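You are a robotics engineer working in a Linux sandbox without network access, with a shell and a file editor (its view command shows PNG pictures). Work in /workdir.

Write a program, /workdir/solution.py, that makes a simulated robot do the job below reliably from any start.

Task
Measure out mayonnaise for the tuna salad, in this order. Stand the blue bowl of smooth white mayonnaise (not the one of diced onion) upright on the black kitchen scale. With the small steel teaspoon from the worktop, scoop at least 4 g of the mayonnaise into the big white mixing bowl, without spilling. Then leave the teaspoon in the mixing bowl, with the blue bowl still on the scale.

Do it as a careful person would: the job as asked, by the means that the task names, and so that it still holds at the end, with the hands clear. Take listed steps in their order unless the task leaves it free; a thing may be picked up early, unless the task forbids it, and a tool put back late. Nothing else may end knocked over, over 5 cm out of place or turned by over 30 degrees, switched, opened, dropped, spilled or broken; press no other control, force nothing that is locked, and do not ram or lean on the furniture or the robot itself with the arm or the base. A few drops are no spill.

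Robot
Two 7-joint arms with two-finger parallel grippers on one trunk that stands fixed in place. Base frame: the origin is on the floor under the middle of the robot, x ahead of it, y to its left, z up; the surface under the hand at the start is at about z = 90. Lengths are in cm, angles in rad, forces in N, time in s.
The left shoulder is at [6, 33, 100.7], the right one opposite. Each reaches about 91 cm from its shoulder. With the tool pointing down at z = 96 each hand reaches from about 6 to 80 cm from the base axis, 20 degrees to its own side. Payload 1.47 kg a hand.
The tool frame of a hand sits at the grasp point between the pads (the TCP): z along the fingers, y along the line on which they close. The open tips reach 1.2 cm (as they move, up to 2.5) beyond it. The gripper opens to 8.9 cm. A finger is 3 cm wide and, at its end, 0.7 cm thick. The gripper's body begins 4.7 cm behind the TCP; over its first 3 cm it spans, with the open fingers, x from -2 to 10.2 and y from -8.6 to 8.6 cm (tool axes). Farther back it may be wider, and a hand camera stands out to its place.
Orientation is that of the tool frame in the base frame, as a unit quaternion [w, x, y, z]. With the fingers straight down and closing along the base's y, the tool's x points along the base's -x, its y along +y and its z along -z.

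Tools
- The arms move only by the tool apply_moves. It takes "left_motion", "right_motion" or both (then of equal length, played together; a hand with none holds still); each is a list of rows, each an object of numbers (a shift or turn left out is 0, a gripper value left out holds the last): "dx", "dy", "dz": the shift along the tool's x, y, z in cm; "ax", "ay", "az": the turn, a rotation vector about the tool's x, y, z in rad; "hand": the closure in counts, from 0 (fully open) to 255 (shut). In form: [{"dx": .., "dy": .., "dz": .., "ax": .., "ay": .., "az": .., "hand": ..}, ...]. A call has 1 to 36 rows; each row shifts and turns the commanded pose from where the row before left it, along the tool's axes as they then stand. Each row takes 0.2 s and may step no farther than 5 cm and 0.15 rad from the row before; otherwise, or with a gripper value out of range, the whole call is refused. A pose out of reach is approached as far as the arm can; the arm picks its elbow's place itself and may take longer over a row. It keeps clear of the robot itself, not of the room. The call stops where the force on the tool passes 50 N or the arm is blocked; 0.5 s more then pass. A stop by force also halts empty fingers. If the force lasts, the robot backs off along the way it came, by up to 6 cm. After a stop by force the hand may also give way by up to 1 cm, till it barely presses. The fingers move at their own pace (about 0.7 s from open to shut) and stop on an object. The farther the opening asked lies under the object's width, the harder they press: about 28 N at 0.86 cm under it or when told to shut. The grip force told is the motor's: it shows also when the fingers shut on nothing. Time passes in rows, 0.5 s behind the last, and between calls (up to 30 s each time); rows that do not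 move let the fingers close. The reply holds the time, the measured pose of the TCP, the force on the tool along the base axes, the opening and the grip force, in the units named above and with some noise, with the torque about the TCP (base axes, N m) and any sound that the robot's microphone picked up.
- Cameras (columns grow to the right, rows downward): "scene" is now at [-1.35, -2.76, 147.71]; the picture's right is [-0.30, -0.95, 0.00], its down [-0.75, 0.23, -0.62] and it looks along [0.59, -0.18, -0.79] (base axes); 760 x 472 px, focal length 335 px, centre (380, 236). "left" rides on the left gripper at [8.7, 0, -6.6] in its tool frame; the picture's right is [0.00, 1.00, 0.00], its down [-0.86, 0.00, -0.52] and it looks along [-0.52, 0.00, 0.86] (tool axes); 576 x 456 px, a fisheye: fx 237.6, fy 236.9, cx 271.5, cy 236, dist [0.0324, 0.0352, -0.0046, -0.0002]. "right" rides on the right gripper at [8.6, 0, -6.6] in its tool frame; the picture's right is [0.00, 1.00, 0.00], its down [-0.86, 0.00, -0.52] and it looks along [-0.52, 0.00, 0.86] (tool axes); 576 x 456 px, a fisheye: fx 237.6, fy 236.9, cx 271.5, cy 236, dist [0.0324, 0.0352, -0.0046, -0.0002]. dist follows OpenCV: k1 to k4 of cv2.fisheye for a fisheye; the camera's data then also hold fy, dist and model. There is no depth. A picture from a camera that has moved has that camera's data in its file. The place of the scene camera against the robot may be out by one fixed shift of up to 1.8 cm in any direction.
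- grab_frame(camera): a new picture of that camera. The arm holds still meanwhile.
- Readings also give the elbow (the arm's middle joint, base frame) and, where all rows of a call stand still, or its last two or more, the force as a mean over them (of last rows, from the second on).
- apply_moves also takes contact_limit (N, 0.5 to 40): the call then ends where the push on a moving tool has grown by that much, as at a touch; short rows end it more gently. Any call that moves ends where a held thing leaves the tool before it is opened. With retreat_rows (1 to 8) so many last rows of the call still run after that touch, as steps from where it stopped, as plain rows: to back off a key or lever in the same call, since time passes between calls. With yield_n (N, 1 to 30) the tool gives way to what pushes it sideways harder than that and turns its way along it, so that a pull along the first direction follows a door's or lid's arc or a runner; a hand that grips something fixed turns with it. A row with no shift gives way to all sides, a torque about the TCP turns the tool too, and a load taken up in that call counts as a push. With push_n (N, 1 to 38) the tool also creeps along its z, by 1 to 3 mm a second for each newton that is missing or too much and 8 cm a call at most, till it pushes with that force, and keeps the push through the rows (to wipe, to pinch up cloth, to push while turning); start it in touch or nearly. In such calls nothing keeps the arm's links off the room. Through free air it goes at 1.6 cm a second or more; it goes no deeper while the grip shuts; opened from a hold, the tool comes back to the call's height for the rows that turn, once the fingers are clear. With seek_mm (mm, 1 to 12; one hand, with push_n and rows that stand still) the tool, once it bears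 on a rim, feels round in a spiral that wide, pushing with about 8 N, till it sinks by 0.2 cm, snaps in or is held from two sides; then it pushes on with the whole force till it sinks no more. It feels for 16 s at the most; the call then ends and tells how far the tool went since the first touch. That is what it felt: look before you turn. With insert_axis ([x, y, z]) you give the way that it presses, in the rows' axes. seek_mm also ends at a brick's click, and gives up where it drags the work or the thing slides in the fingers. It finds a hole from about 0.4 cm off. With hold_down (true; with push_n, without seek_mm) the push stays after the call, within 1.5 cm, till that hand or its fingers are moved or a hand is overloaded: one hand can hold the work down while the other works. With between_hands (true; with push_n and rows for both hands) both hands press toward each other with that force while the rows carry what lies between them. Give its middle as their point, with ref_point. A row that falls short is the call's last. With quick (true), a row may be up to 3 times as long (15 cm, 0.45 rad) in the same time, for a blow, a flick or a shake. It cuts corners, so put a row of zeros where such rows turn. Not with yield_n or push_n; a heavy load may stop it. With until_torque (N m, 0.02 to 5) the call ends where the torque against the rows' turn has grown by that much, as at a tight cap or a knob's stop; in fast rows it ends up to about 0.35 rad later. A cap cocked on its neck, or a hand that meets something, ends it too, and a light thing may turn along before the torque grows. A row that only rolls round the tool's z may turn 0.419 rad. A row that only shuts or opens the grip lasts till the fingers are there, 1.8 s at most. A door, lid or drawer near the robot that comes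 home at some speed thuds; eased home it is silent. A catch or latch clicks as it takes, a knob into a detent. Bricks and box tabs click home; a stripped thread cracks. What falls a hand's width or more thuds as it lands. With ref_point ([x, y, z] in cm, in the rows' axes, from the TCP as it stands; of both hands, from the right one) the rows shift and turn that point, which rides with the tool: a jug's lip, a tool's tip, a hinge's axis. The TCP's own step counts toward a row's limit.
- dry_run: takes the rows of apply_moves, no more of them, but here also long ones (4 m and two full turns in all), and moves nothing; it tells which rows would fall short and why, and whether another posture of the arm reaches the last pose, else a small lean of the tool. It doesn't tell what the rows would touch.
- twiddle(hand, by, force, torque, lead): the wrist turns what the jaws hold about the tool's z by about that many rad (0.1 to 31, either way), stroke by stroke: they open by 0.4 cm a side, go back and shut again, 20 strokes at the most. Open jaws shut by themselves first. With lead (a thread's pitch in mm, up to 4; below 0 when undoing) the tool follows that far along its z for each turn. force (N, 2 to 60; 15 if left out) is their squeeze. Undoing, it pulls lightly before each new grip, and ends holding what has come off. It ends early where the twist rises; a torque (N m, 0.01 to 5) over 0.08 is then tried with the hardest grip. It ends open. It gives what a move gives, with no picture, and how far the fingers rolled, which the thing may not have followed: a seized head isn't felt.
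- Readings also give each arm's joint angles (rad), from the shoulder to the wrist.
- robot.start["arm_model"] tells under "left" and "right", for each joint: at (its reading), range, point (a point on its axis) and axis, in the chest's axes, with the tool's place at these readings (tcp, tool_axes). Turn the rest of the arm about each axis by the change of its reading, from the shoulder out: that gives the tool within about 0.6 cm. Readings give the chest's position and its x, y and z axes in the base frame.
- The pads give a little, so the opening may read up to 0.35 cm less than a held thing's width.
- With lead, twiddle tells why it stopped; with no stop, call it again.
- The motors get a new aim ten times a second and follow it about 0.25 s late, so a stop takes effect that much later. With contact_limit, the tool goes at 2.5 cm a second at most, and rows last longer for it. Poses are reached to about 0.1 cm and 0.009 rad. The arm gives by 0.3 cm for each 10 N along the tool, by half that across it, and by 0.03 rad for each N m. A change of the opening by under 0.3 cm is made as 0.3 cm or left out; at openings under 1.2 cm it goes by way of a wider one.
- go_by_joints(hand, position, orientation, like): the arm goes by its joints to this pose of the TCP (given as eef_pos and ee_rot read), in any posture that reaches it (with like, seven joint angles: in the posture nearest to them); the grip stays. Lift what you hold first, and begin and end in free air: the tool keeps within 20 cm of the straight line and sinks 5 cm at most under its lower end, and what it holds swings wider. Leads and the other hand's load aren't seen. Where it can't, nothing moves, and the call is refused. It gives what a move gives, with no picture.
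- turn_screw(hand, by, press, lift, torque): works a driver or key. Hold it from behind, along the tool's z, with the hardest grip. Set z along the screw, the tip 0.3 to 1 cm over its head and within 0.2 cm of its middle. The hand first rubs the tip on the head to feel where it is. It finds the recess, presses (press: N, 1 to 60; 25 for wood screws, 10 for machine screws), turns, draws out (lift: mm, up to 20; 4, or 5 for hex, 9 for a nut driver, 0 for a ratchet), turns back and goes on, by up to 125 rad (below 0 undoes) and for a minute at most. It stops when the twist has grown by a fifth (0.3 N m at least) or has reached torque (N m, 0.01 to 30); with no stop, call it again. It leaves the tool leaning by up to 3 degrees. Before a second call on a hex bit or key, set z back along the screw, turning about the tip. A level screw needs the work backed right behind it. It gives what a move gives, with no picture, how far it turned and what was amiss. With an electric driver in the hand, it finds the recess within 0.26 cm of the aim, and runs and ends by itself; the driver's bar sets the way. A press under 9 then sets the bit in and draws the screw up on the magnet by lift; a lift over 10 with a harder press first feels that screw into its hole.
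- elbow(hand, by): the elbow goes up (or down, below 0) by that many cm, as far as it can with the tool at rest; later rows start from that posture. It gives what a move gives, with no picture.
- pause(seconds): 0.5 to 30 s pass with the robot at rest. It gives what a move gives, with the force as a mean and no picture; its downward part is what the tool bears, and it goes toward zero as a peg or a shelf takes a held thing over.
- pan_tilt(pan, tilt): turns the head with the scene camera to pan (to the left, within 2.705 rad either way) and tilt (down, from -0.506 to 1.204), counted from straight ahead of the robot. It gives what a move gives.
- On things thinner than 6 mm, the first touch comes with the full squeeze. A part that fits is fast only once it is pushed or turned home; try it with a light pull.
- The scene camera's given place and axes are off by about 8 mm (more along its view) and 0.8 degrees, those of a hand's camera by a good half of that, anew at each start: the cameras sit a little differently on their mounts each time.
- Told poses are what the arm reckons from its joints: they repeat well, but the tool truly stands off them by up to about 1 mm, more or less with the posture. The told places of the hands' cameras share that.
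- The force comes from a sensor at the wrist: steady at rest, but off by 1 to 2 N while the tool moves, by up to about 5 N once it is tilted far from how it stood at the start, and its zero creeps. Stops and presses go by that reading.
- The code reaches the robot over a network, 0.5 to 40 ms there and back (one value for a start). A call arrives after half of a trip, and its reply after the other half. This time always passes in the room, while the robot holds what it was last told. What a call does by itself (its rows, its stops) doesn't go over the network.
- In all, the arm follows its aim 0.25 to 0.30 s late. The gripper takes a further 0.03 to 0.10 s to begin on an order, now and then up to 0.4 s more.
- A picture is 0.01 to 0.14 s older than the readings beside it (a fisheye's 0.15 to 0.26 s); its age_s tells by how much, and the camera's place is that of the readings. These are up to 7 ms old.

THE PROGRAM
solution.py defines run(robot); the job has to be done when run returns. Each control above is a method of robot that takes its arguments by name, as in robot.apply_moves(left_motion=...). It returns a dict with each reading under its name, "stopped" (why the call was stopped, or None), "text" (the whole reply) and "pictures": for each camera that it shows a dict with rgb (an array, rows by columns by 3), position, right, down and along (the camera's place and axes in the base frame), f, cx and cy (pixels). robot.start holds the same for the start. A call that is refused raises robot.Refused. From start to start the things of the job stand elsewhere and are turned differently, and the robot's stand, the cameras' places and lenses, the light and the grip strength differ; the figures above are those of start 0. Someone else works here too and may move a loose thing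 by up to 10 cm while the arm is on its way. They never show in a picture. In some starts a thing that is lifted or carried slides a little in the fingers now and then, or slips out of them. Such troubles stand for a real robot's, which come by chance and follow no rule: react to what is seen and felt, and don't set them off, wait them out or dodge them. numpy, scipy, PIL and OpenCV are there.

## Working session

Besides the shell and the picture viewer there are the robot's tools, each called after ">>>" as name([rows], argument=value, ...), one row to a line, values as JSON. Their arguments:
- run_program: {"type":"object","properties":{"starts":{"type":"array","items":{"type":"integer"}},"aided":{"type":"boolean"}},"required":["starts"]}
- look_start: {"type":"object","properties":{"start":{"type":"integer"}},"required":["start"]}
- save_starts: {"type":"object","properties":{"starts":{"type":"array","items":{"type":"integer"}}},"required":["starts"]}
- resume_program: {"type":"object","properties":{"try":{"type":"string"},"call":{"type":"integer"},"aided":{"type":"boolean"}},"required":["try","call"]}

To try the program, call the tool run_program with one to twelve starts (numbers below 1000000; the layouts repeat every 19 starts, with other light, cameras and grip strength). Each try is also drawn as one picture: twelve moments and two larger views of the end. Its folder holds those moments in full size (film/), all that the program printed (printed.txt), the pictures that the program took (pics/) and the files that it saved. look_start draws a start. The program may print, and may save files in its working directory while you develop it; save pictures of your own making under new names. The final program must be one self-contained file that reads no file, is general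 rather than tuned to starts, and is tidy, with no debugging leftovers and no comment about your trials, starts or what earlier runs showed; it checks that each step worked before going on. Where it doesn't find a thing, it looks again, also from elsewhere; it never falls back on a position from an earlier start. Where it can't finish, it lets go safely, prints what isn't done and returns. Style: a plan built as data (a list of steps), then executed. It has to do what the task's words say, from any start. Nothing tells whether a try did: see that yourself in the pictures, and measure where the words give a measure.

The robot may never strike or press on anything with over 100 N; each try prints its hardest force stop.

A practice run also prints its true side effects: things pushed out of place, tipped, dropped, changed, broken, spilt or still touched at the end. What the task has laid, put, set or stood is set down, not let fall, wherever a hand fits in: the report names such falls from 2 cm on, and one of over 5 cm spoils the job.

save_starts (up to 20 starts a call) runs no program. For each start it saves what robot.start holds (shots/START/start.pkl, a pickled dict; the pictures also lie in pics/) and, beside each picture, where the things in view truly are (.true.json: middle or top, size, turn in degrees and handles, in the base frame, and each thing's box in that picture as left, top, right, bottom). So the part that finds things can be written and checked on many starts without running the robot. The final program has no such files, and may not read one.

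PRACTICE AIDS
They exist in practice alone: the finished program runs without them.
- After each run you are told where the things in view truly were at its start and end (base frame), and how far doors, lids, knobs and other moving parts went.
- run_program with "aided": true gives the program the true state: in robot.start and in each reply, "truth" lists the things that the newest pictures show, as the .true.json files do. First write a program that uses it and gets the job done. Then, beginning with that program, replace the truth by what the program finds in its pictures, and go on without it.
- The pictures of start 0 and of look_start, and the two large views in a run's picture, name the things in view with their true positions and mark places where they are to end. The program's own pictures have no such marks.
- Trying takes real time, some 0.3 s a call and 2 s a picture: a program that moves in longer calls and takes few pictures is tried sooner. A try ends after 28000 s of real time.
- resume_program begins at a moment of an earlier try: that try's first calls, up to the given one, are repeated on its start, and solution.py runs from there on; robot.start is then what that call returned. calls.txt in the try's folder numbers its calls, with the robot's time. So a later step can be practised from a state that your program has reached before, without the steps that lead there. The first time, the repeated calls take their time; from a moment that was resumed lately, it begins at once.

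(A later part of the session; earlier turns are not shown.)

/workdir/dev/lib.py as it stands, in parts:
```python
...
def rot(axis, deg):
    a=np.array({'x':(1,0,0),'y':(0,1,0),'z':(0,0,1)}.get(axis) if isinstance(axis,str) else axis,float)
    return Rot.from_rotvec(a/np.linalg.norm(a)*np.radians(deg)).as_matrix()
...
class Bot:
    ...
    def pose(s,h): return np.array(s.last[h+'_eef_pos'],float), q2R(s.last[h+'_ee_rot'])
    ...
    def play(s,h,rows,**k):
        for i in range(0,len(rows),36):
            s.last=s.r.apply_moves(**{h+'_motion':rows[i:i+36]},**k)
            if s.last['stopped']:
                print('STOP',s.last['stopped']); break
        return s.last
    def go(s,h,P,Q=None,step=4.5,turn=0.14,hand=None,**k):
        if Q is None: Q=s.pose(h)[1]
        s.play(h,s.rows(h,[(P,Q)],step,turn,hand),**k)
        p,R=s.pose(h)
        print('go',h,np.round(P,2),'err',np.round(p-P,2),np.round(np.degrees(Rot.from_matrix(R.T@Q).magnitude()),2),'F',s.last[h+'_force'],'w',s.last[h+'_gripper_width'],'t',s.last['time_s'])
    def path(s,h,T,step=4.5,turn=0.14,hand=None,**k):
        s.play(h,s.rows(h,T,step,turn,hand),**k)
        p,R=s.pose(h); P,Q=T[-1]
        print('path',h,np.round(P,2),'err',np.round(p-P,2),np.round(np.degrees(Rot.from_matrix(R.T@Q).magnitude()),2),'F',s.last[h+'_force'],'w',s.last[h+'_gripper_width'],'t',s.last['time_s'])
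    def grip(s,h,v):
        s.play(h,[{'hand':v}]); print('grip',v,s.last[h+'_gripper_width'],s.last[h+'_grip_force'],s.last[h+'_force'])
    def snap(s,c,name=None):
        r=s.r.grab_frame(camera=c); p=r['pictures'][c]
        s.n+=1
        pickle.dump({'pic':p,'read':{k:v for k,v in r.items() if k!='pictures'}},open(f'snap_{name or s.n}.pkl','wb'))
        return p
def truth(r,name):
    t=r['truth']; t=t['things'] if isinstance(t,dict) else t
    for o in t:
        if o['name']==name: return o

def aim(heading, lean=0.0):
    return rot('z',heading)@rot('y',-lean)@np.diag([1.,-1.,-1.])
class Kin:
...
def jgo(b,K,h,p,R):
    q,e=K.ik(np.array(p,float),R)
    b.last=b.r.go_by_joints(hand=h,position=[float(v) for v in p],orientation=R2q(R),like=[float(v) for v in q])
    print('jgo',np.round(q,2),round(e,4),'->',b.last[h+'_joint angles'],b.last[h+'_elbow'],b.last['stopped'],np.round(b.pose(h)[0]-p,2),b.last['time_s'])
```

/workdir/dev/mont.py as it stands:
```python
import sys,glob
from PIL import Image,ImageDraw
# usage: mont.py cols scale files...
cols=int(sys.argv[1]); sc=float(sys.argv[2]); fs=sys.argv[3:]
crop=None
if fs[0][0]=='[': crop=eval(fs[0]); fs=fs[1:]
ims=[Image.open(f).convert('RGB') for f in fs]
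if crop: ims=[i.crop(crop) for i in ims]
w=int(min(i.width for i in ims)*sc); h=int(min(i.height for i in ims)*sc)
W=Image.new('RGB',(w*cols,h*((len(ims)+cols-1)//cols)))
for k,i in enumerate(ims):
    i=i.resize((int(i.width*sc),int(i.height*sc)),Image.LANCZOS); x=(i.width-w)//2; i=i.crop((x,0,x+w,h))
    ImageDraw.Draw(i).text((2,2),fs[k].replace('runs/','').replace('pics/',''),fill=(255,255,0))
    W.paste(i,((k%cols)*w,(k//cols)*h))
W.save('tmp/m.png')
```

>>> run_program(starts=[0], aided=true)

```text
start 0: the program ran to its end; ended at 36 s after 28 calls; force stops 0; side effects: mayo bowl tipped; anchovy was pushed out of place; picture: runs/003_start0/film.png
truly, at the start (base frame, cm): mayonnaise bowl middle [69.4, -8.5, 92.3], turned -90.0 degrees; kitchen scale pan top [45.8, 1.0, 91.8], turned -90.0 degrees; teaspoon middle [51.2, 20.6, 90.7], turned 62.0 degrees; mixing bowl middle [46.0, -23.0, 95.0], turned -90.0 degrees; kitchen scale tare button middle [35.4, -4.5, 91.9], slid to -0.0 (shut 0.0, open 0.2); kitchen scale middle [44.0, 1.0, 90.9], turned -90.0 degrees
truly, at the end (base frame, cm): mayonnaise bowl middle [57.6, -8.4, 93.4], turned -65.0 degrees; kitchen scale pan top [45.8, 1.0, 91.8], turned -90.0 degrees; teaspoon middle [51.2, 20.6, 90.7], turned 62.0 degrees; mixing bowl middle [46.0, -23.0, 95.0], turned -90.0 degrees; kitchen scale middle [44.0, 1.0, 90.9], turned -90.0 degrees; gherkin piece middle [61.3, 5.1, 92.7], turned 34.0 degrees; gherkin piece middle [62.2, 5.6, 92.7], turned 126.0 degrees; gherkin piece middle [63.4, 6.3, 93.1], turned 54.0 degrees; gherkin piece middle [64.7, 6.2, 93.0], turned 23.0 degrees; gherkin piece middle [62.9, 4.1, 92.9], turned -108.0 degrees; gherkin piece middle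 [63.9, 5.0, 92.8], turned -69.0 degrees; gherkin piece middle [62.4, 4.1, 91.9], turned -96.0 degrees; kitchen scale tare button middle [35.4, -4.5, 91.9], slid to -0.0 (shut 0.0, open 0.2); gherkin bowl middle [63.5, 4.3, 92.0], turned -90.0 degrees; gherkin piece middle [65.3, 5.2, 92.7], turned 21.0 degrees; gherkin piece middle [63.1, 2.8, 92.8], turned -129.0 degrees
truly, parts that move: kitchen scale tare button slides from 0 (shut) to 2 (open) mm: -0 at the start, -0 to -0 on the way, -0 at the end
jgo [-0.05 -0.68  0.    2.38  0.49  1.23 -1.22] 0.0001 -> [-0.073, -0.684, 0.012, 2.382, 0.504, 1.232, -1.223] [-8.39, 31.9, 126.69] None [-0.01  0.05 -0.06] 2.1
jgo [ 0.57  0.15  0.    1.53 -0.    1.46 -1.  ] 0.0 -> [0.539, 0.157, 0.028, 1.527, 0.0, 1.459, -1.004] [14.3, -27.91, 128.79] None [ 0.03  0.03 -0.01] 4.5
go left [ 50  10 103] err [-0.07  0.    0.  ] 0.1 F [-0.2, 0.6, -0.1] w 8.88 t 7.0
go right [ 50  -5 108] err [ 0.01 -0.02  0.  ] 0.53 F [-0.1, 0.1, -0.3] w 8.88 t 10.0
go left [ 40  28 110] err [ 0.1  -0.03 -0.03] 0.27 F [0.0, 0.1, -0.2] w 8.88 t 13.2
go right [ 67.72 -10.81  99.64] err [-0.02  0.19  0.02] 0.33 F [-0.2, 0.3, 0.2] w 8.88 t 16.3
[0.25, 0.337, 0.023, 1.684, 0.461, 0.747, -0.953] [20.09, -29.31, 126.61]
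go right [68.46 -9.79 97.47] err [ 0.04 -0.18  0.08] 0.2 F [-0.2, 0.3, 0.4] w 8.88 t 17.9
go right [69.49 -8.38 94.44] err [ 0.02  0.09 -0.  ] 0.44 F [-0.2, 0.1, 0.5] w 8.88 t 20.5
grip 60 8.28 27.9 [-0.2, -0.6, 0.6]
go right [68.49 -9.18 94.84] err [ 0.05 -0.01 -0.01] 0.29 F [-0.1, 0.7, -1.2] w 8.28 t 23.2
go right [66.49 -9.88 97.64] err [-0.03 -0.04 -0.04] 0.29 F [-0.1, 0.6, -1.9] w 8.28 t 25.0
[-0.2, 0.5, -1.8] [-0.07, -0.01, -0.03]
STOP stopped in row 7 (right hand): the held thing left the tool; the commanded pose is now the measured one
go right [45.89  1.12 97.64] err [12.15 -6.43  0.15] 0.44 F [0.8, 1.2, 2.0] w 6.8 t 27.9
STOP stopped in row 5 (right hand): the force on the tool changed by as much as was asked; the commanded pose now lies on the row's line, as far along as the tool got
go right [45.89  1.12 95.64] err [11.75 -6.21  2.05] 0.59 F [-0.4, 0.4, 0.3] w 6.8 t 29.5
grip 0 8.88 0.0 [-0.3, 0.4, 0.4]
go right [ 55.89  -7.54 102.88] err [ 0.01 -0.03  0.04] 0.24 F [-0.3, 0.4, 0.5] w 8.88 t 32.3
go right [ 35 -35 120] err [0.05 0.2  0.04] 0.24 F [-0.2, 0.3, 0.1] w 8.88 t 35.5
```

```bash
cd /workdir; ls runs/003_start0/pics/*.png; f=(runs/003_start0/pics/0[0-9][0-9]_right.png); g=(runs/003_start0/pics/0[0-9][0-9]_left.png); python3 dev/mont.py 3 0.9 ${g[@]:1} ${f[@]:1}
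```

```text
runs/003_start0/pics/000_left.png
runs/003_start0/pics/000_right.png
runs/003_start0/pics/000_scene.png
runs/003_start0/pics/005_left.png
runs/003_start0/pics/007_left.png
runs/003_start0/pics/011_right.png
runs/003_start0/pics/013_right.png
runs/003_start0/pics/016_right.png
runs/003_start0/pics/018_right.png
runs/003_start0/pics/023_right.png
runs/003_start0/pics/024_scene.png
runs/003_start0/pics/027_right.png
runs/003_start0/pics/031_right.png
runs/003_start0/pics/033_scene.png
```

View /workdir/tmp/m.png

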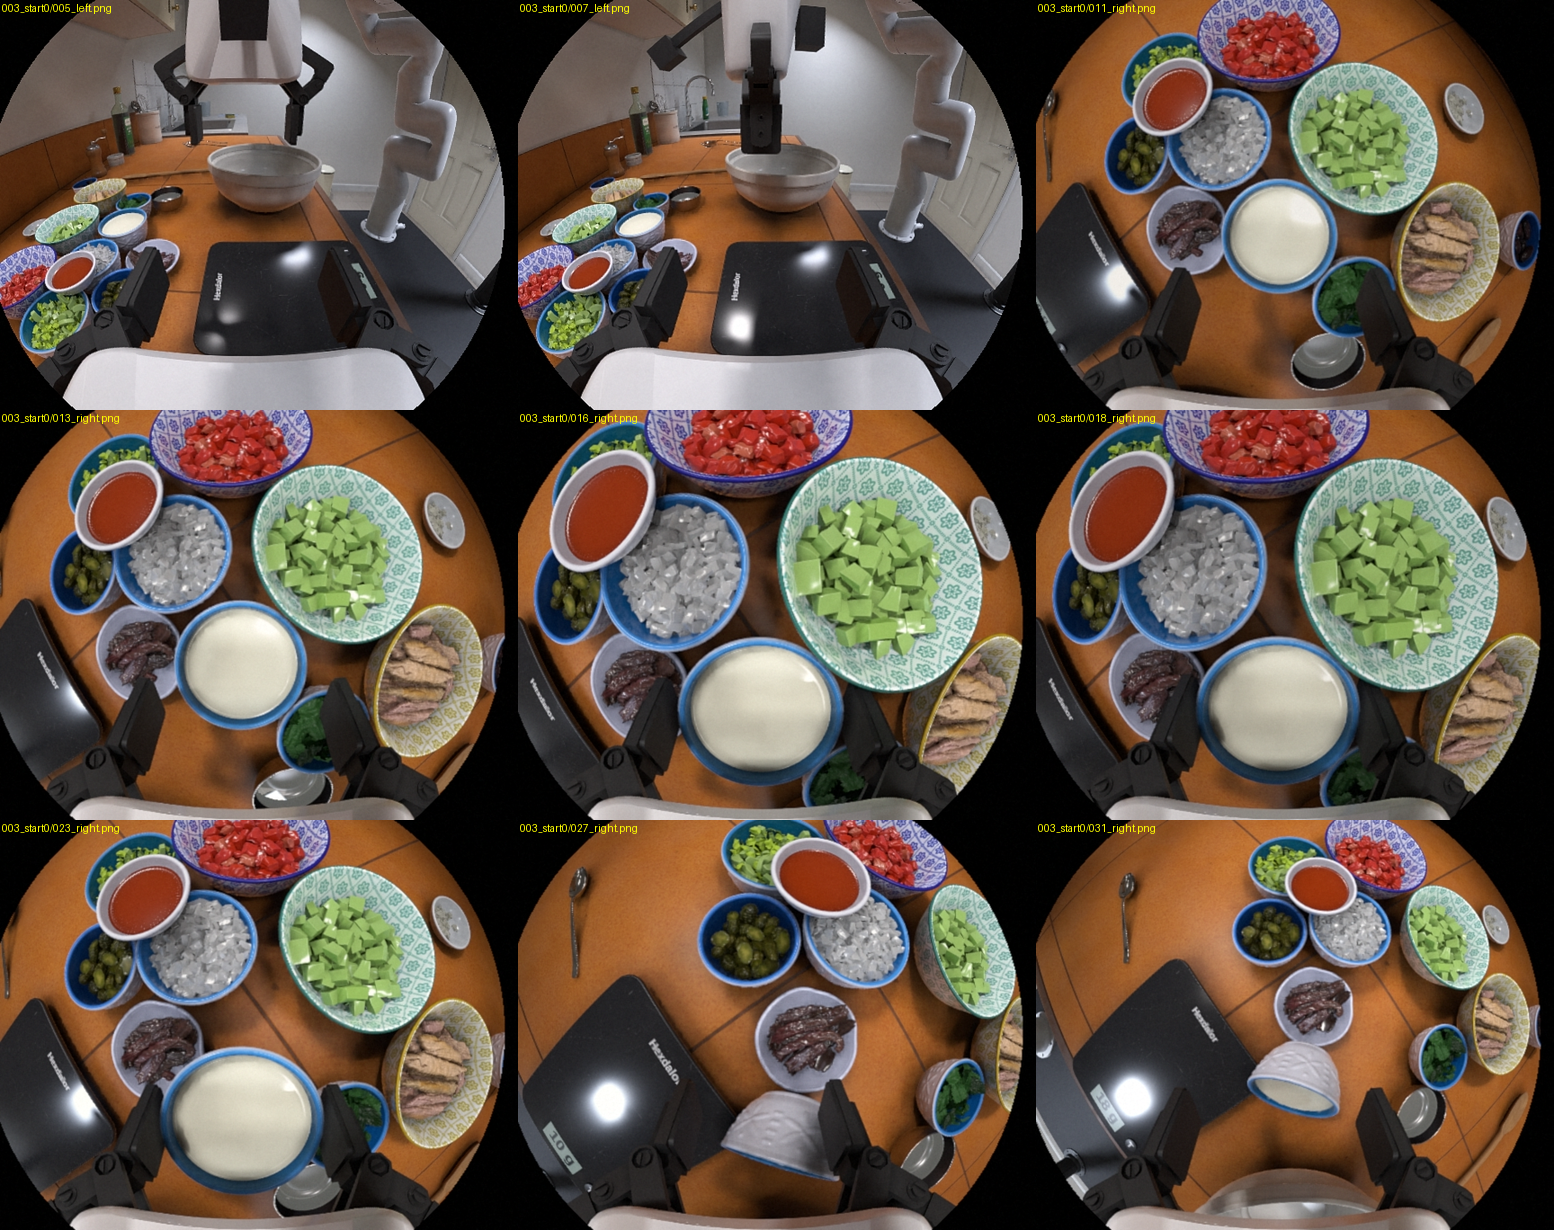

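```bash
cd /workdir
cat > dev/cam.py <<'EOF'
import numpy as np, cv2, json
from PIL import Image
def load(f):
    f=f.replace('.png','').replace('.json','')
    d=json.load(open(f+'.json')); d={k:(np.array(v) if isinstance(v,list) else v) for k,v in d.items()}
    d['rgb']=np.array(Image.open(f+'.png').convert('RGB')); return d
def project(p,X):
    X=np.asarray(X,float); v=(X-p['position'])@np.array([p['right'],p['down'],p['along']]).T
    if p.get('model')=='fisheye':
        r=np.hypot(v[...,0],v[...,1])+1e-9; t=np.arctan2(r,v[...,2]); k=p['dist']
        s=t*(1+k[0]*t**2+k[1]*t**4+k[2]*t**6+k[3]*t**8)/r
    else: s=1/np.maximum(v[...,2],1e-6)
    return np.stack([p['cx']+p['f']*s*v[...,0],p['cy']+p.get('fy',p['f'])*s*v[...,1]],-1)
def warp(p,o,ex,ey,w,h):
    u,v=np.meshgrid(np.arange(w),np.arange(h))
    uv=project(p,np.array(o)+u[...,None]*np.array(ex)+v[...,None]*np.array(ey)).astype(np.float32)
    return cv2.remap(p['rgb'],uv[...,0],uv[...,1],cv2.INTER_CUBIC)
EOF
python3 -c "
exec(open('dev/cam.py').read())
a=load('runs/003_start0/pics/005_left'); b=load('runs/003_start0/pics/007_left')
s=1/30
A=warp(a,[62,-3.5,124],[-s,0,0],[0,0,-s],720,600); B=warp(b,[62,-3.5,124],[-s,0,0],[0,0,-s],720,600)
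I=np.hstack([A,B]); I=(255*(I/255.)**0.6).astype(np.uint8)
I[::30,::3]=(255,255,0); I[::3,::30]=(255,255,0); I[480]=(255,0,0); I[:,360]=(255,0,0); I[:,1080]=(255,0,0)
Image.fromarray(I).save('tmp/m.png')
"
```

```text
(no output)
```

View /workdir/tmp/m.png

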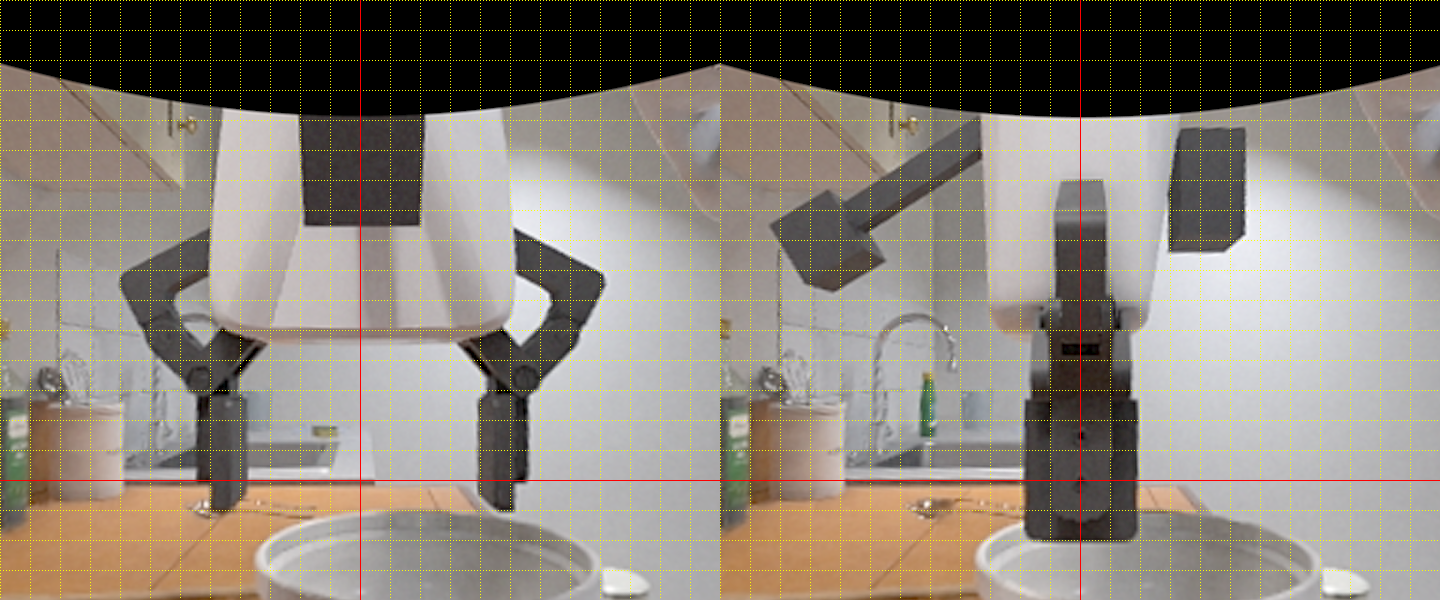

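```bash
cd /workdir
cat > dev/e3.py <<'EOF'
def run(robot):
    b=Bot(robot); KR=Kin(robot.start,'right'); KL=Kin(robot.start,'left')
    def T(name,cam='scene'):
        o=truth(robot.grab_frame(camera=cam),name); print(o); return o
    m=np.array(truth(robot.start,'mayonnaise bowl')['centre'])
    pan=np.array(truth(robot.start,'kitchen scale pan')['top'])
    jgo(b,KL,'left',[35,35,115],aim(-30,20))
    R=aim(54,30); z=R[:,2]
    g=np.array([m[0],m[1],94.7])+z*0.3
    jgo(b,KR,'right',g-z*15,R)
    b.go('right',g-z*3.5,R)
    b.go('right',g,R,step=0.4,contact_limit=3)
    b.grip('right',60)
    t=g+np.r_[pan[:2]-m[:2],1.8]
    b.path('right',[(g+[-1,-0.8,0.4],R),(g+[-5,-3,0.6],R),(g+[-10,-2,2.4],R),(t+[0,0,0.6],R)],step=1.5)
    if b.last['stopped']: return
    b.go('right',t+[0,0,-0.6],R,step=0.15,contact_limit=2)
    b.grip('right',0)
    b.go('right',b.pose('right')[0]-z*8,R,step=1.5)
    b.go('right',[25,-50,120],aim(-20,10))
    sp=T('teaspoon'); c=np.array(sp['centre']); h=sp['yaw']; u=rot('z',h)[:,0]
    R=aim(h,45); g=np.r_[(c-4.7*u)[:2],92.95]
    b.go('left',g+[0,0,3],R,hand=190); T('teaspoon','left')
    b.go('left',g,R,step=0.5); b.snap('left')
    b.grip('left',255); b.snap('left')
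    b.go('left',g+[0,0,8],R,step=1); T('teaspoon','left')
    head=R.T@(np.r_[(c+4.85*u)[:2],90.5]-g)
    def S(p,h,phi):
        Q=aim(h,45-phi); return (np.array(p)-Q@head,Q)
    m=np.array(T('mayonnaise bowl')['centre']); h=-50; u=rot('z',h)[:,0]
    at=lambda s,z: np.r_[(m+s*u)[:2],96.5+z]
    b.path('left',[S(at(-1.5,3),h,55)]); b.snap('left'); b.snap('scene')
    b.path('left',[S(at(-1.2,-1.9),h,55)],step=0.6); b.snap('left')
    b.path('left',[S(at(0.5,-2.1),h,30)],step=0.4,turn=0.06); b.snap('left')
    b.path('left',[S(at(0.7,-0.6),h,15),S(at(0.7,1.5),h,3)],step=0.4,turn=0.06); T('teaspoon','left'); b.snap('scene')
    b.last=robot.pause(seconds=3); b.snap('left')
    M=np.array(T('mixing bowl')['centre'])
    b.path('left',[S(at(0.7,6),h,3),S([M[0],M[1],102.5],h,3)],step=1.5); b.snap('left')
    for phi in (30,50,70,90):
        b.path('left',[S([M[0],M[1],102.5-phi/16],h,phi)]); b.last=robot.pause(seconds=2); b.snap('left')
    b.last=robot.pause(seconds=10); b.snap('left'); print(robot.grab_frame(camera='scene')['truth'])
EOF
cat dev/lib.py dev/e3.py > solution.py
```

```text
(no output)
```

>>> run_program(starts=[11], aided=true)

```text
start 11: the program ran to its end; ended at 75 s after 50 calls; force stops 0; side effects: teaspoon is still touched; picture: runs/004_start11/film.png
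truly, at the start (base frame, cm): mayonnaise bowl middle [69.4, -3.5, 92.3], turned -90.0 degrees; kitchen scale pan top [45.8, 6.0, 91.8], turned -90.0 degrees; teaspoon middle [40.2, 22.0, 90.7], turned -7.0 degrees; mixing bowl middle [46.0, -18.0, 95.0], turned -90.0 degrees; kitchen scale middle [44.0, 6.0, 90.9], turned -90.0 degrees; kitchen scale tare button middle [35.4, 0.5, 91.9], slid to -0.0 (shut 0.0, open 0.2); gherkin piece middle [62.9, 9.1, 92.9], turned -108.0 degrees; gherkin bowl middle [63.5, 9.3, 92.0], turned -90.0 degrees; gherkin piece middle [64.5, 8.1, 92.6], turned -119.0 degrees; anchovy fillet middle [61.5, 0.9, 91.2], turned -91.0 degrees; anchovy fillet middle [62.4, 2.6, 91.4], turned -90.0 degrees; anchovy dish middle [62.9, 1.5, 91.1], turned -90.0 degrees; anchovy fillet middle [62.9, 0.9, 91.2], turned -93.0 degrees; anchovy fillet middle [63.4, 2.8, 91.1], turned -90.0 degrees; anchovy fillet middle [63.3, 1.8, 91.3], turned -88.0 degrees; chilli sauce dish middle [69.2, 9.4, 95.7], turned -90.0 degrees
truly, at the end (base frame, cm): mayonnaise bowl middle [45.8, 6.1, 94.1], turned -90.0 degrees; kitchen scale pan top [45.8, 6.0, 91.8], turned -90.0 degrees; teaspoon middle [44.0, -15.7, 103.2], turned -50.0 degrees; mixing bowl middle [46.0, -18.0, 95.0], turned -90.0 degrees; kitchen scale tare button middle [35.4, 0.5, 91.9], slid to -0.0 (shut 0.0, open 0.2); kitchen scale middle [44.0, 6.0, 90.9], turned -90.0 degrees; steel cup middle [65.5, -16.6, 91.6], turned -100.0 degrees; anchovy fillet middle [61.9, -0.5, 90.7], turned -101.0 degrees; anchovy fillet middle [60.1, 2.6, 91.3], turned -99.0 degrees; anchovy fillet middle [61.4, 1.0, 91.2], turned -92.0 degrees; anchovy fillet middle [63.5, 0.2, 90.9], turned -94.0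 degrees; anchovy fillet middle [63.3, 0.6, 91.4], turned -92.0 degrees; anchovy fillet middle [62.8, 0.9, 91.2], turned -94.0 degrees; anchovy dish middle [62.8, 1.5, 91.1], turned -92.0 degrees; anchovy fillet middle [62.4, 2.6, 91.3], turned -92.0 degrees; anchovy fillet middle [63.2, 1.9, 91.3], turned -90.0 degrees
truly, parts that move: kitchen scale tare button slides from 0 (shut) to 2 (open) mm: -0 at the start, -0 to -0 on the way, -0 at the end
t 51.4
path left [ 43.26 -14.74 108.27] err [-0.04  0.06 -0.01] 0.14 F [0.0, -0.8, -0.1] w 0.84 t 55.2
path left [ 45.38 -17.26 107.94] err [-2.08  2.43  0.19] 18.6 F [0.0, 0.2, -0.4] w 0.84 t 58.5
path left [ 47.57 -19.88 106.42] err [-4.28  5.05  1.83] 38.6 F [0.0, 0.1, -0.8] w 0.84 t 61.9
[{'name': 'mayonnaise bowl', 'centre': [45.8, 6.1, 94.1], 'size': [8.3, 8.3, 4.7], 'yaw': -90.0, 'tilt': 0, 'foot_top_z': [91.8, 96.5]}, {'name': 'kitchen scale pan', 'top': [45.8, 6.0, 91.8], 'size': [14.6, 14.0], 'yaw': -90.0}, {'name': 'teaspoon', 'centre': [44.0, -15.7, 103.2], 'size': [14.0, 2.9, 1.4], 'yaw': -50.0, 'tilt': 52, 'foot_top_z': [97.3, 109.2], 'handles': [[43.2, -14.7, 104.7]]}, {'name': 'mixing bowl', 'centre': [46.0, -18.0, 95.0], 'size': [22.0, 21.7, 10.0], 'yaw': -90.0, 'tilt': 0, 'foot_top_z': [90.0, 100.0]}, {'name': 'kitchen scale tare button', 'centre': [35.4, 0.5, 91.9], 'handles': [[35.4, 0.5, 92.1]], 'moves': 'slides', 'axis': [0.0, 0.0, -1.0], 'now': -0.0, 'shut_open': [0.0, 0.2]}, {'name': 'kitchen scale', 'centre': [44.0, 6.0, 90.9], 'size': [17.0, 22.0, 1.8], 'yaw': -90.0, 'tilt': 0, 'foot_top_z': [90.0, 91.8]}, {'name': 'steel cup', 'centre': [65.5, -16.6, 91.6], 'size': [7.0, 7.0, 3.2], 'yaw': -100.0, 'tilt': 0, 'foot_top_z': [90.0, 93.2]}, {'name': 'anchovy fillet', 'centre': [61.9, -0.5, 90.7],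 'size': [1.2, 1.0, 0.4], 'yaw': -101.0, 'tilt': 19, 'foot_top_z': [90.3, 91.1]}, {'name': 'anchovy fillet', 'centre': [60.1, 2.6, 91.3], 'size': [1.6, 1.1, 0.6], 'yaw': -99.0, 'tilt': 22, 'foot_top_z': [90.6, 91.9]}, {'name': 'anchovy fillet', 'centre': [61.4, 1.0, 91.2], 'size': [1.7, 3.6, 0.9], 'yaw': -92.0, 'tilt': 2, 'foot_top_z': [90.6, 91.7]}, {'name': 'anchovy fillet', 'centre': [63.5, 0.2, 90.9], 'size': [1.6, 2.2, 0.5], 'yaw': -94.0, 'tilt': 4, 'foot_top_z': [90.6, 91.2]}, {'name': 'anchovy fillet', 'centre': [63.3, 0.6, 91.4], 'size': [2.0, 6.4, 1.8], 'yaw': -92.0, 'tilt': 1, 'foot_top_z': [90.4, 92.4]}, {'name': 'anchovy fillet', 'centre': [62.8, 0.9, 91.2], 'size': [2.7, 5.4, 0.8], 'yaw': -94.0, 'tilt': 3, 'foot_top_z': [90.6, 91.7]}, {'name': 'anchovy dish', 'centre': [62.8, 1.5, 91.1], 'size': [8.1, 8.1, 2.2], 'yaw': -92.0, 'tilt': 0, 'foot_top_z': [90.0, 92.1]}, {'name': 'anchovy fillet', 'centre': [62.4, 2.6, 91.3], 'size': [1.6, 4.9, 1.3], 'yaw': -92.0, 'tilt': 0, 'foot_top_z': [90.7, 92.0]}, {'name': 'anchovy fillet', 'centre': [63.2, 1.9, 91.3], 'size': [1.9, 6.8, 1.8], 'yaw': -90.0, 'tilt': 1, 'foot_top_z': [90.4, 92.3]}]
```

```bash
cd /workdir; r=runs/004_start11; cut -c1-190 $r/printed.txt; g=($r/pics/0[0-9][0-9]_left.png); python3 dev/mont.py 4 0.7 ${g[@]:2}
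```

```text
jgo [-0.27 -0.82  0.    2.27  0.25  1.45 -0.79] 0.0 -> [-0.251, -0.82, -0.01, 2.271, 0.241, 1.442, -0.784] [-11.3, 28.6, 124.51] None [ 0.03  0.02 -0.02] 2.7
jgo [ 0.29  0.22  0.    1.62  0.4   0.9  -0.84] 0.0 -> [0.326, 0.222, -0.044, 1.625, 0.414, 0.908, -0.846] [17.0, -29.48, 128.08] None [ 0.   -0.05 -0.01] 5.2
go right [68.46 -4.79 97.47] err [-0.02  0.03  0.01] 0.19 F [-0.3, 0.0, -0.2] w 8.87 t 7.2
go right [69.49 -3.38 94.44] err [-0.05 -0.06  0.06] 0.2 F [0.1, 0.3, -0.1] w 8.87 t 9.6
grip 60 8.29 27.9 [0.0, -0.8, 1.6]
path right [45.89  6.12 96.84] err [-0.1  -0.   -0.06] 0.26 F [-0.2, 0.0, -2.4] w 8.29 t 16.1
STOP stopped in row 6 (right hand): the force on the tool changed by as much as was asked; the commanded pose now lies on the row's line, as far along as the tool got
go right [45.89  6.12 95.64] err [-0.04  0.02  0.73] 0.35 F [-0.1, 0.2, -1.6] w 8.29 t 17.8
grip 0 8.87 0.1 [0.0, -0.1, 0.3]
go right [ 43.5    2.91 103.31] err [ 0.03 -0.06 -0.09] 0.19 F [0.2, -0.2, -0.2] w 8.87 t 20.6
go right [ 25 -50 120] err [-0.14  0.02 -0.17] 0.27 F [-0.3, 0.2, 0.0] w 8.87 t 23.9
{'name': 'teaspoon', 'centre': [40.2, 22.0, 90.7], 'size': [14.0, 2.9, 1.4], 'yaw': -7.0, 'tilt': 0, 'foot_top_z': [90.0, 91.4], 'handles': [[38.3, 22.2, 90.7]]}
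go left [35.54 22.57 95.95] err [-0.08 -0.01  0.  ] 0.41 F [0.0, -0.3, -0.3] w 2.29 t 27.1
{'name': 'teaspoon', 'centre': [40.2, 22.0, 90.7], 'size': [14.0, 2.9, 1.4], 'yaw': -7.0, 'tilt': 0, 'foot_top_z': [90.0, 91.4], 'handles': [[38.3, 22.2, 90.7]]}
go left [35.54 22.57 92.95] err [ 0.07  0.03 -0.06] 0.33 F [0.6, 0.0, -0.7] w 2.29 t 29.1
grip 255 0.84 27.9 [0.9, -0.1, 0.0]
go left [ 35.54  22.57 100.95] err [-0.01 -0.03  0.1 ] 0.37 F [0.6, -0.2, -0.4] w 0.84 t 32.5
{'name': 'teaspoon', 'centre': [40.1, 22.0, 98.8], 'size': [14.0, 2.9, 1.4], 'yaw': -7.0, 'tilt': 1, 'foot_top_z': [98.0, 99.6], 'handles': [[38.1, 22.2, 98.8]]}
{'name': 'mayonnaise bowl', 'centre': [45.8, 6.1, 94.1], 'size': [8.3, 8.3, 4.7], 'yaw': -90.0, 'tilt': 0, 'foot_top_z': [91.8, 96.5]}
path left [ 42.6    9.91 108.73] err [0.09 0.06 0.08] 0.54 F [0.4, -0.2, 0.0] w 0.84 t 34.9
path left [ 42.8    9.68 103.83] err [-0.05 -0.02 -0.1 ] 0.24 F [-0.6, -0.5, 0.2] w 0.84 t 37.3
path left [ 41.59  11.11 101.3 ] err [0.04 0.06 0.07] 0.2 F [0.0, 0.1, 0.1] w 0.84 t 39.5
path left [ 40.2   12.77 100.95] err [-0.02 -0.07 -0.06] 0.2 F [0.8, 0.1, -0.5] w 0.84 t 41.9
{'name': 'teaspoon', 'centre': [43.0, 9.3, 98.4], 'size': [14.0, 2.9, 1.4], 'yaw': -50.0, 'tilt': 3, 'foot_top_z': [97.3, 99.6], 'handles': [[41.8, 10.8, 98.5]]}
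{'name': 'mixing bowl', 'centre': [46.0, -18.0, 95.0], 'size': [22.0, 21.7, 10.0], 'yaw': -90.0, 'tilt': 0, 'foot_top_z': [90.0, 100.0]}
path left [ 39.95 -10.79 105.45] err [-0.04  0.04  0.08] 0.35 F [0.8, 0.5, 0.2] w 0.84 t 50.0
path left [ 41.47 -12.6  107.52] err [-0.01 -0.04  0.01] 0.27 F [-0.2, 0.4, -0.5] w 0.84 t 51.4
path left [ 43.26 -14.74 108.27] err [-0.04  0.06 -0.01] 0.14 F [0.0, -0.8, -0.1] w 0.84 t 55.2
path left [ 45.38 -17.26 107.94] err [-2.08  2.43  0.19] 18.6 F [0.0, 0.2, -0.4] w 0.84 t 58.5
path left [ 47.57 -19.88 106.42] err [-4.28  5.05  1.83] 38.6 F [0.0, 0.1, -0.8] w 0.84 t 61.9
[{'name': 'mayonnaise bowl', 'centre': [45.8, 6.1, 94.1], 'size': [8.3, 8.3, 4.7], 'yaw': -90.0, 'tilt': 0, 'foot_top_z': [91.8, 96.5]}, {'name': 'kitchen scale pan', 'top': [45.8, 6.0, 91.8
```

View /workdir/tmp/m.png

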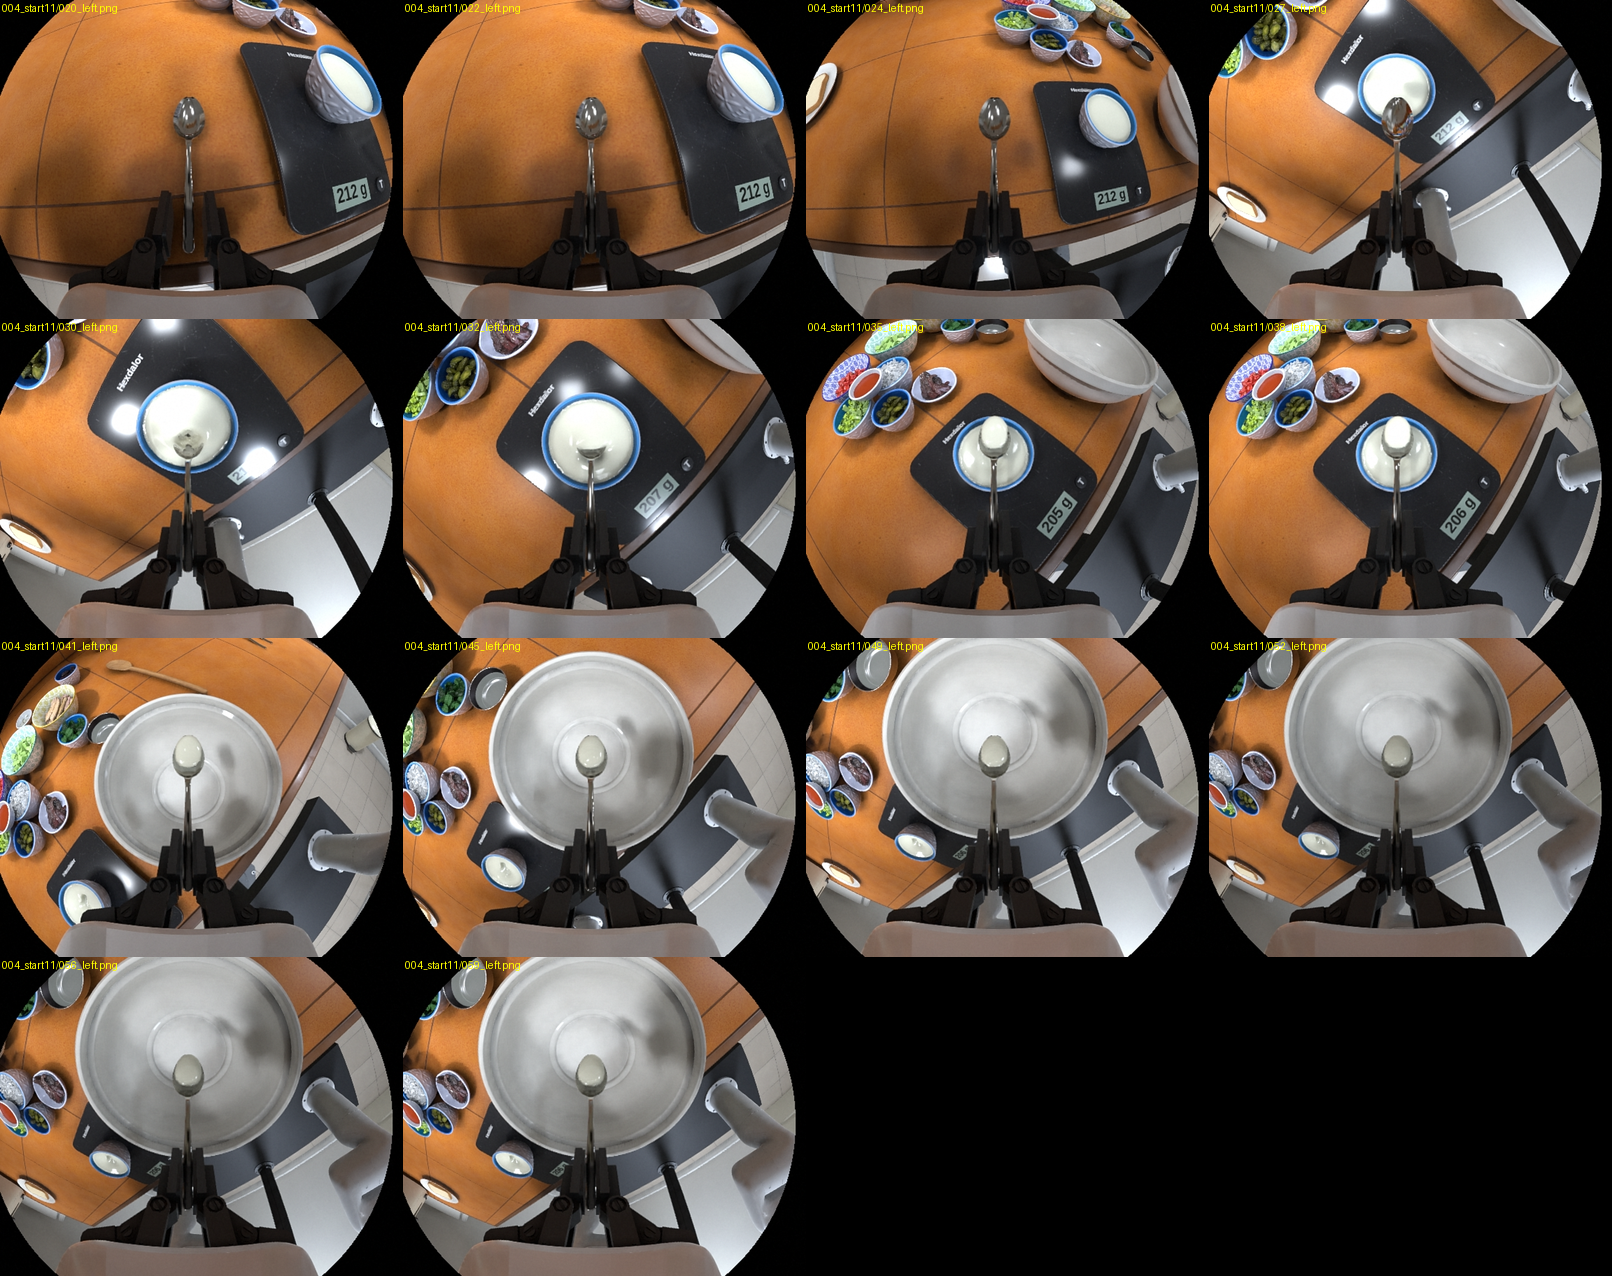

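```bash
cd /workdir
sed -n 30,42p runs/004_start11/calls.txt
cat > dev/e4.py <<'EOF'
def run(robot):
    b=Bot(robot)
    b.last=robot.pause(seconds=0.5)
    print(robot.start.keys())
    R=aim(0,45); head=R.T@np.array([9.55,0,-2.45]); h=-50
    def S(p,h,phi,spin=0):
        Q=aim(h,45-phi)@rot('z',spin); return (np.array(p)-Q@head,Q)
    M=np.array([46,-18.])
    b.go('right',[36,-34,112],aim(50,40))
    b.snap('right'); b.snap('left')
    b.path('left',[S([*M,102.5-s/40],h,0,s) for s in range(20,181,20)][:5]); b.last=robot.pause(seconds=3); b.snap('left'); b.snap('right')
    print(b.last['left_joint angles'])
    b.path('left',[S([*M,102.5-s/40],h,0,s) for s in (120,140,160)]); b.last=robot.pause(seconds=10); b.snap('left'); b.snap('right')
    print(b.last['left_joint angles'])
    for amp in (2,4,6):
        p,Q=b.pose('left'); d=Q.T@np.array([0,0,1.])
        row=lambda a: dict(zip(('dx','dy','dz'),map(float,d*a)))
        b.play('left',[row(amp/2),row(amp/2),{},row(-amp),{},{}],quick=True); print(b.last['time_s'])
        b.snap('left'); b.snap('right')
EOF
cat dev/lib.py dev/e4.py > solution.py
```

```text
30 41.9 s grab_frame
31 45.4 s pause
32 45.4 s grab_frame
33 45.5 s grab_frame
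34 50.0 s apply_moves
35 50.0 s grab_frame
36 51.4 s apply_moves
37 53.9 s pause
38 53.9 s grab_frame
39 55.2 s apply_moves
40 57.8 s pause
41 57.8 s grab_frame
42 58.5 s apply_moves
```

>>> resume_program(try="004_start11", call=34, aided=true)

```text
start 11: the program ran to its end; ended at 80 s after 21 calls; force stops 0; side effects: teaspoon is still touched; picture: runs/005_start11/film.png
truly, at the start (base frame, cm): mayonnaise bowl middle [69.4, -3.5, 92.3], turned -90.0 degrees; kitchen scale pan top [45.8, 6.0, 91.8], turned -90.0 degrees; teaspoon middle [40.2, 22.0, 90.7], turned -7.0 degrees; mixing bowl middle [46.0, -18.0, 95.0], turned -90.0 degrees; kitchen scale middle [44.0, 6.0, 90.9], turned -90.0 degrees; kitchen scale tare button middle [35.4, 0.5, 91.9], slid to -0.0 (shut 0.0, open 0.2); gherkin piece middle [62.9, 9.1, 92.9], turned -108.0 degrees; gherkin bowl middle [63.5, 9.3, 92.0], turned -90.0 degrees; gherkin piece middle [64.5, 8.1, 92.6], turned -119.0 degrees; anchovy fillet middle [61.5, 0.9, 91.2], turned -91.0 degrees; anchovy fillet middle [62.4, 2.6, 91.4], turned -90.0 degrees; anchovy dish middle [62.9, 1.5, 91.1], turned -90.0 degrees; anchovy fillet middle [62.9, 0.9, 91.2], turned -93.0 degrees; anchovy fillet middle [63.4, 2.8, 91.1], turned -90.0 degrees; anchovy fillet middle [63.3, 1.8, 91.3], turned -88.0 degrees; chilli sauce dish middle [69.2, 9.4, 95.7], turned -90.0 degrees
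truly, at the end (base frame, cm): mayonnaise bowl middle [45.8, 6.1, 94.1], turned -90.0 degrees; kitchen scale pan top [45.8, 6.0, 91.8], turned -90.0 degrees; teaspoon middle [46.7, -17.0, 103.3], turned -131.0 degrees; mixing bowl middle [46.0, -18.0, 95.0], turned -90.0 degrees; kitchen scale tare button middle [35.4, 0.5, 91.9], slid to -0.0 (shut 0.0, open 0.2); steel cup middle [65.5, -16.6, 91.6], turned -100.0 degrees; kitchen scale middle [44.0, 6.0, 90.9], turned -90.0 degrees; anchovy fillet middle [61.4, 1.0, 91.2], turned -92.0 degrees; anchovy fillet middle [60.1, 2.6, 91.3], turned -99.0 degrees; anchovy fillet middle [63.5, 0.2, 90.9], turned -94.0 degrees; anchovy fillet middle [63.3, 0.6, 91.4], turned -92.0 degrees; anchovy fillet middle [62.8, 0.9, 91.2], turned -94.0 degrees; anchovy dish middle [62.8, 1.5, 91.1], turned -92.0 degrees; anchovy fillet middle [62.4, 2.6, 91.3], turned -92.0 degrees; anchovy fillet middle [63.2, 1.9, 91.3], turned -90.0 degrees; mint bowl middle [71.0, -12.5, 92.0], turned -76.0 degrees
truly, parts that move: kitchen scale tare button slides from 0 (shut) to 2 (open) mm: -0 at the start, -0 to -0 on the way, -0 at the end
dict_keys(['stopped', 'text', 'time_s', 'left_eef_pos', 'left_ee_rot', 'left_force', 'left_torque', 'left_gripper_width', 'left_grip_force', 'left_joint angles', 'left_elbow', 'right_eef_pos', 'right_ee_rot', 'right_force', 'right_torque', 'right_gripper_width', 'right_grip_force', 'right_joint angles', 'right_elbow', "left joints allow a turn about the tool's z of", 'chest position', 'chest axes', 'head pan, tilt', 'truth', 'pictures', 'arm_model'])
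go right [ 36 -34 112] err [ 0.   -0.12  0.1 ] 0.24 F [0.3, -0.3, -0.6] w 8.87 t 54.4
path left [ 46.33 -10.7  106.62] err [ 0.01 -0.07 -0.03] 0.22 F [0.8, 0.1, -0.7] w 0.84 t 58.0
[2.335, -0.457, -1.424, 2.108, -0.967, 0.433, -1.117]
path left [ 45.6  -14.86 107.84] err [-0.   -0.01 -0.02] 0.21 F [0.6, 0.4, -0.9] w 0.84 t 63.9
[2.583, -0.579, -1.504, 1.974, -1.15, 0.604, -2.026]
76.2
78.1
79.9
```

```bash
cd /workdir; r=runs/005_start11; g=($r/pics/0[0-9][0-9]_left.png); f=($r/pics/0[0-9][0-9]_right.png); python3 dev/mont.py 6 1.1 "[150,70,390,310]" ${g[@]: -6} ${f[@]: -6}
```

```text
(no output)
```

View /workdir/tmp/m.png

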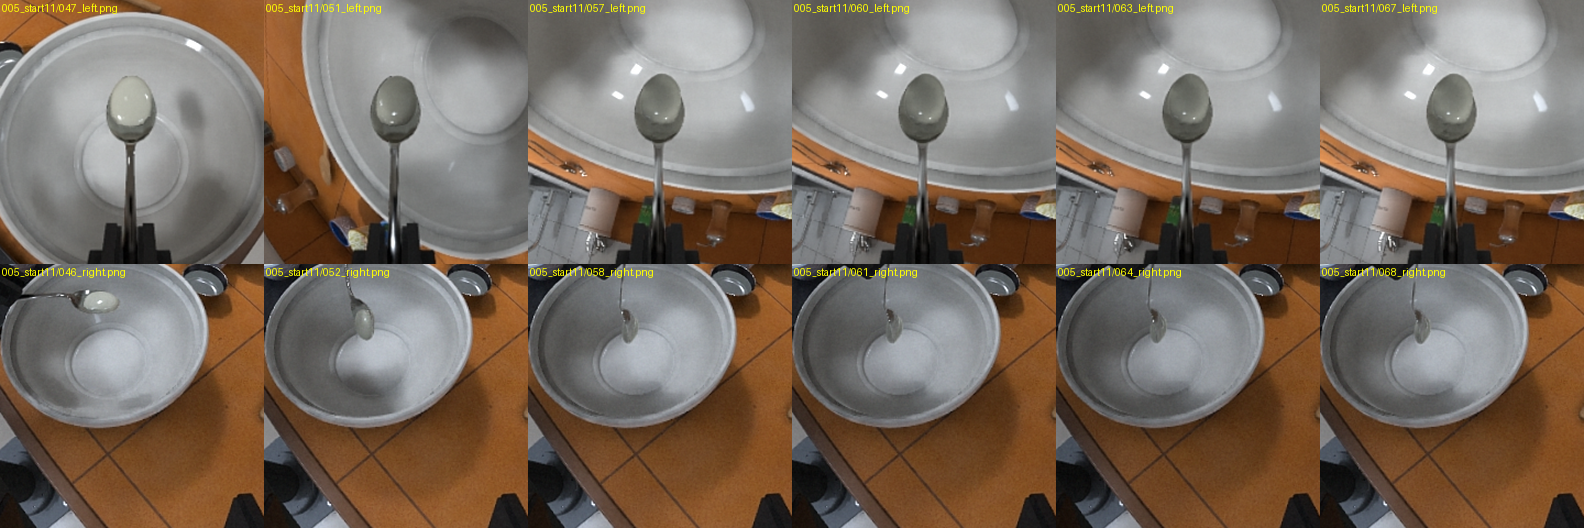

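```bash
cd /workdir; cat > dev/e4.py <<'EOF'
def run(robot):
    b=Bot(robot)
    R=aim(0,45); head=R.T@np.array([9.55,0,-2.45]); h=-50
    def S(p,h,phi,spin=0):
        Q=aim(h,45-phi)@rot('z',spin); return (np.array(p)-Q@head,Q)
    M=np.array([46,-18.])
    print(b.last['left_joint angles'])
    b.go('right',[38,-28,104],aim(50,65))
    b.path('left',[S([*M,102.5-s/35],h,0,s) for s in range(20,181,20)]); b.last=robot.pause(seconds=3); b.snap('left'); b.snap('right')
    print(b.last['left_joint angles'])
    for amp in (3,5,7,10,14):
        p,Q=b.pose('left'); d=Q.T@np.array([0,0,1.])
        row=lambda a: dict(zip(('dx','dy','dz'),map(float,d*a)))
        b.play('left',[row(amp),row(-amp)]*4+[{},{}],quick=True); print(b.last['time_s'],b.last['left_eef_pos'])
        b.snap('left'); b.snap('right')
EOF
cat dev/lib.py dev/e4.py > solution.py
```

```text
(no output)
```

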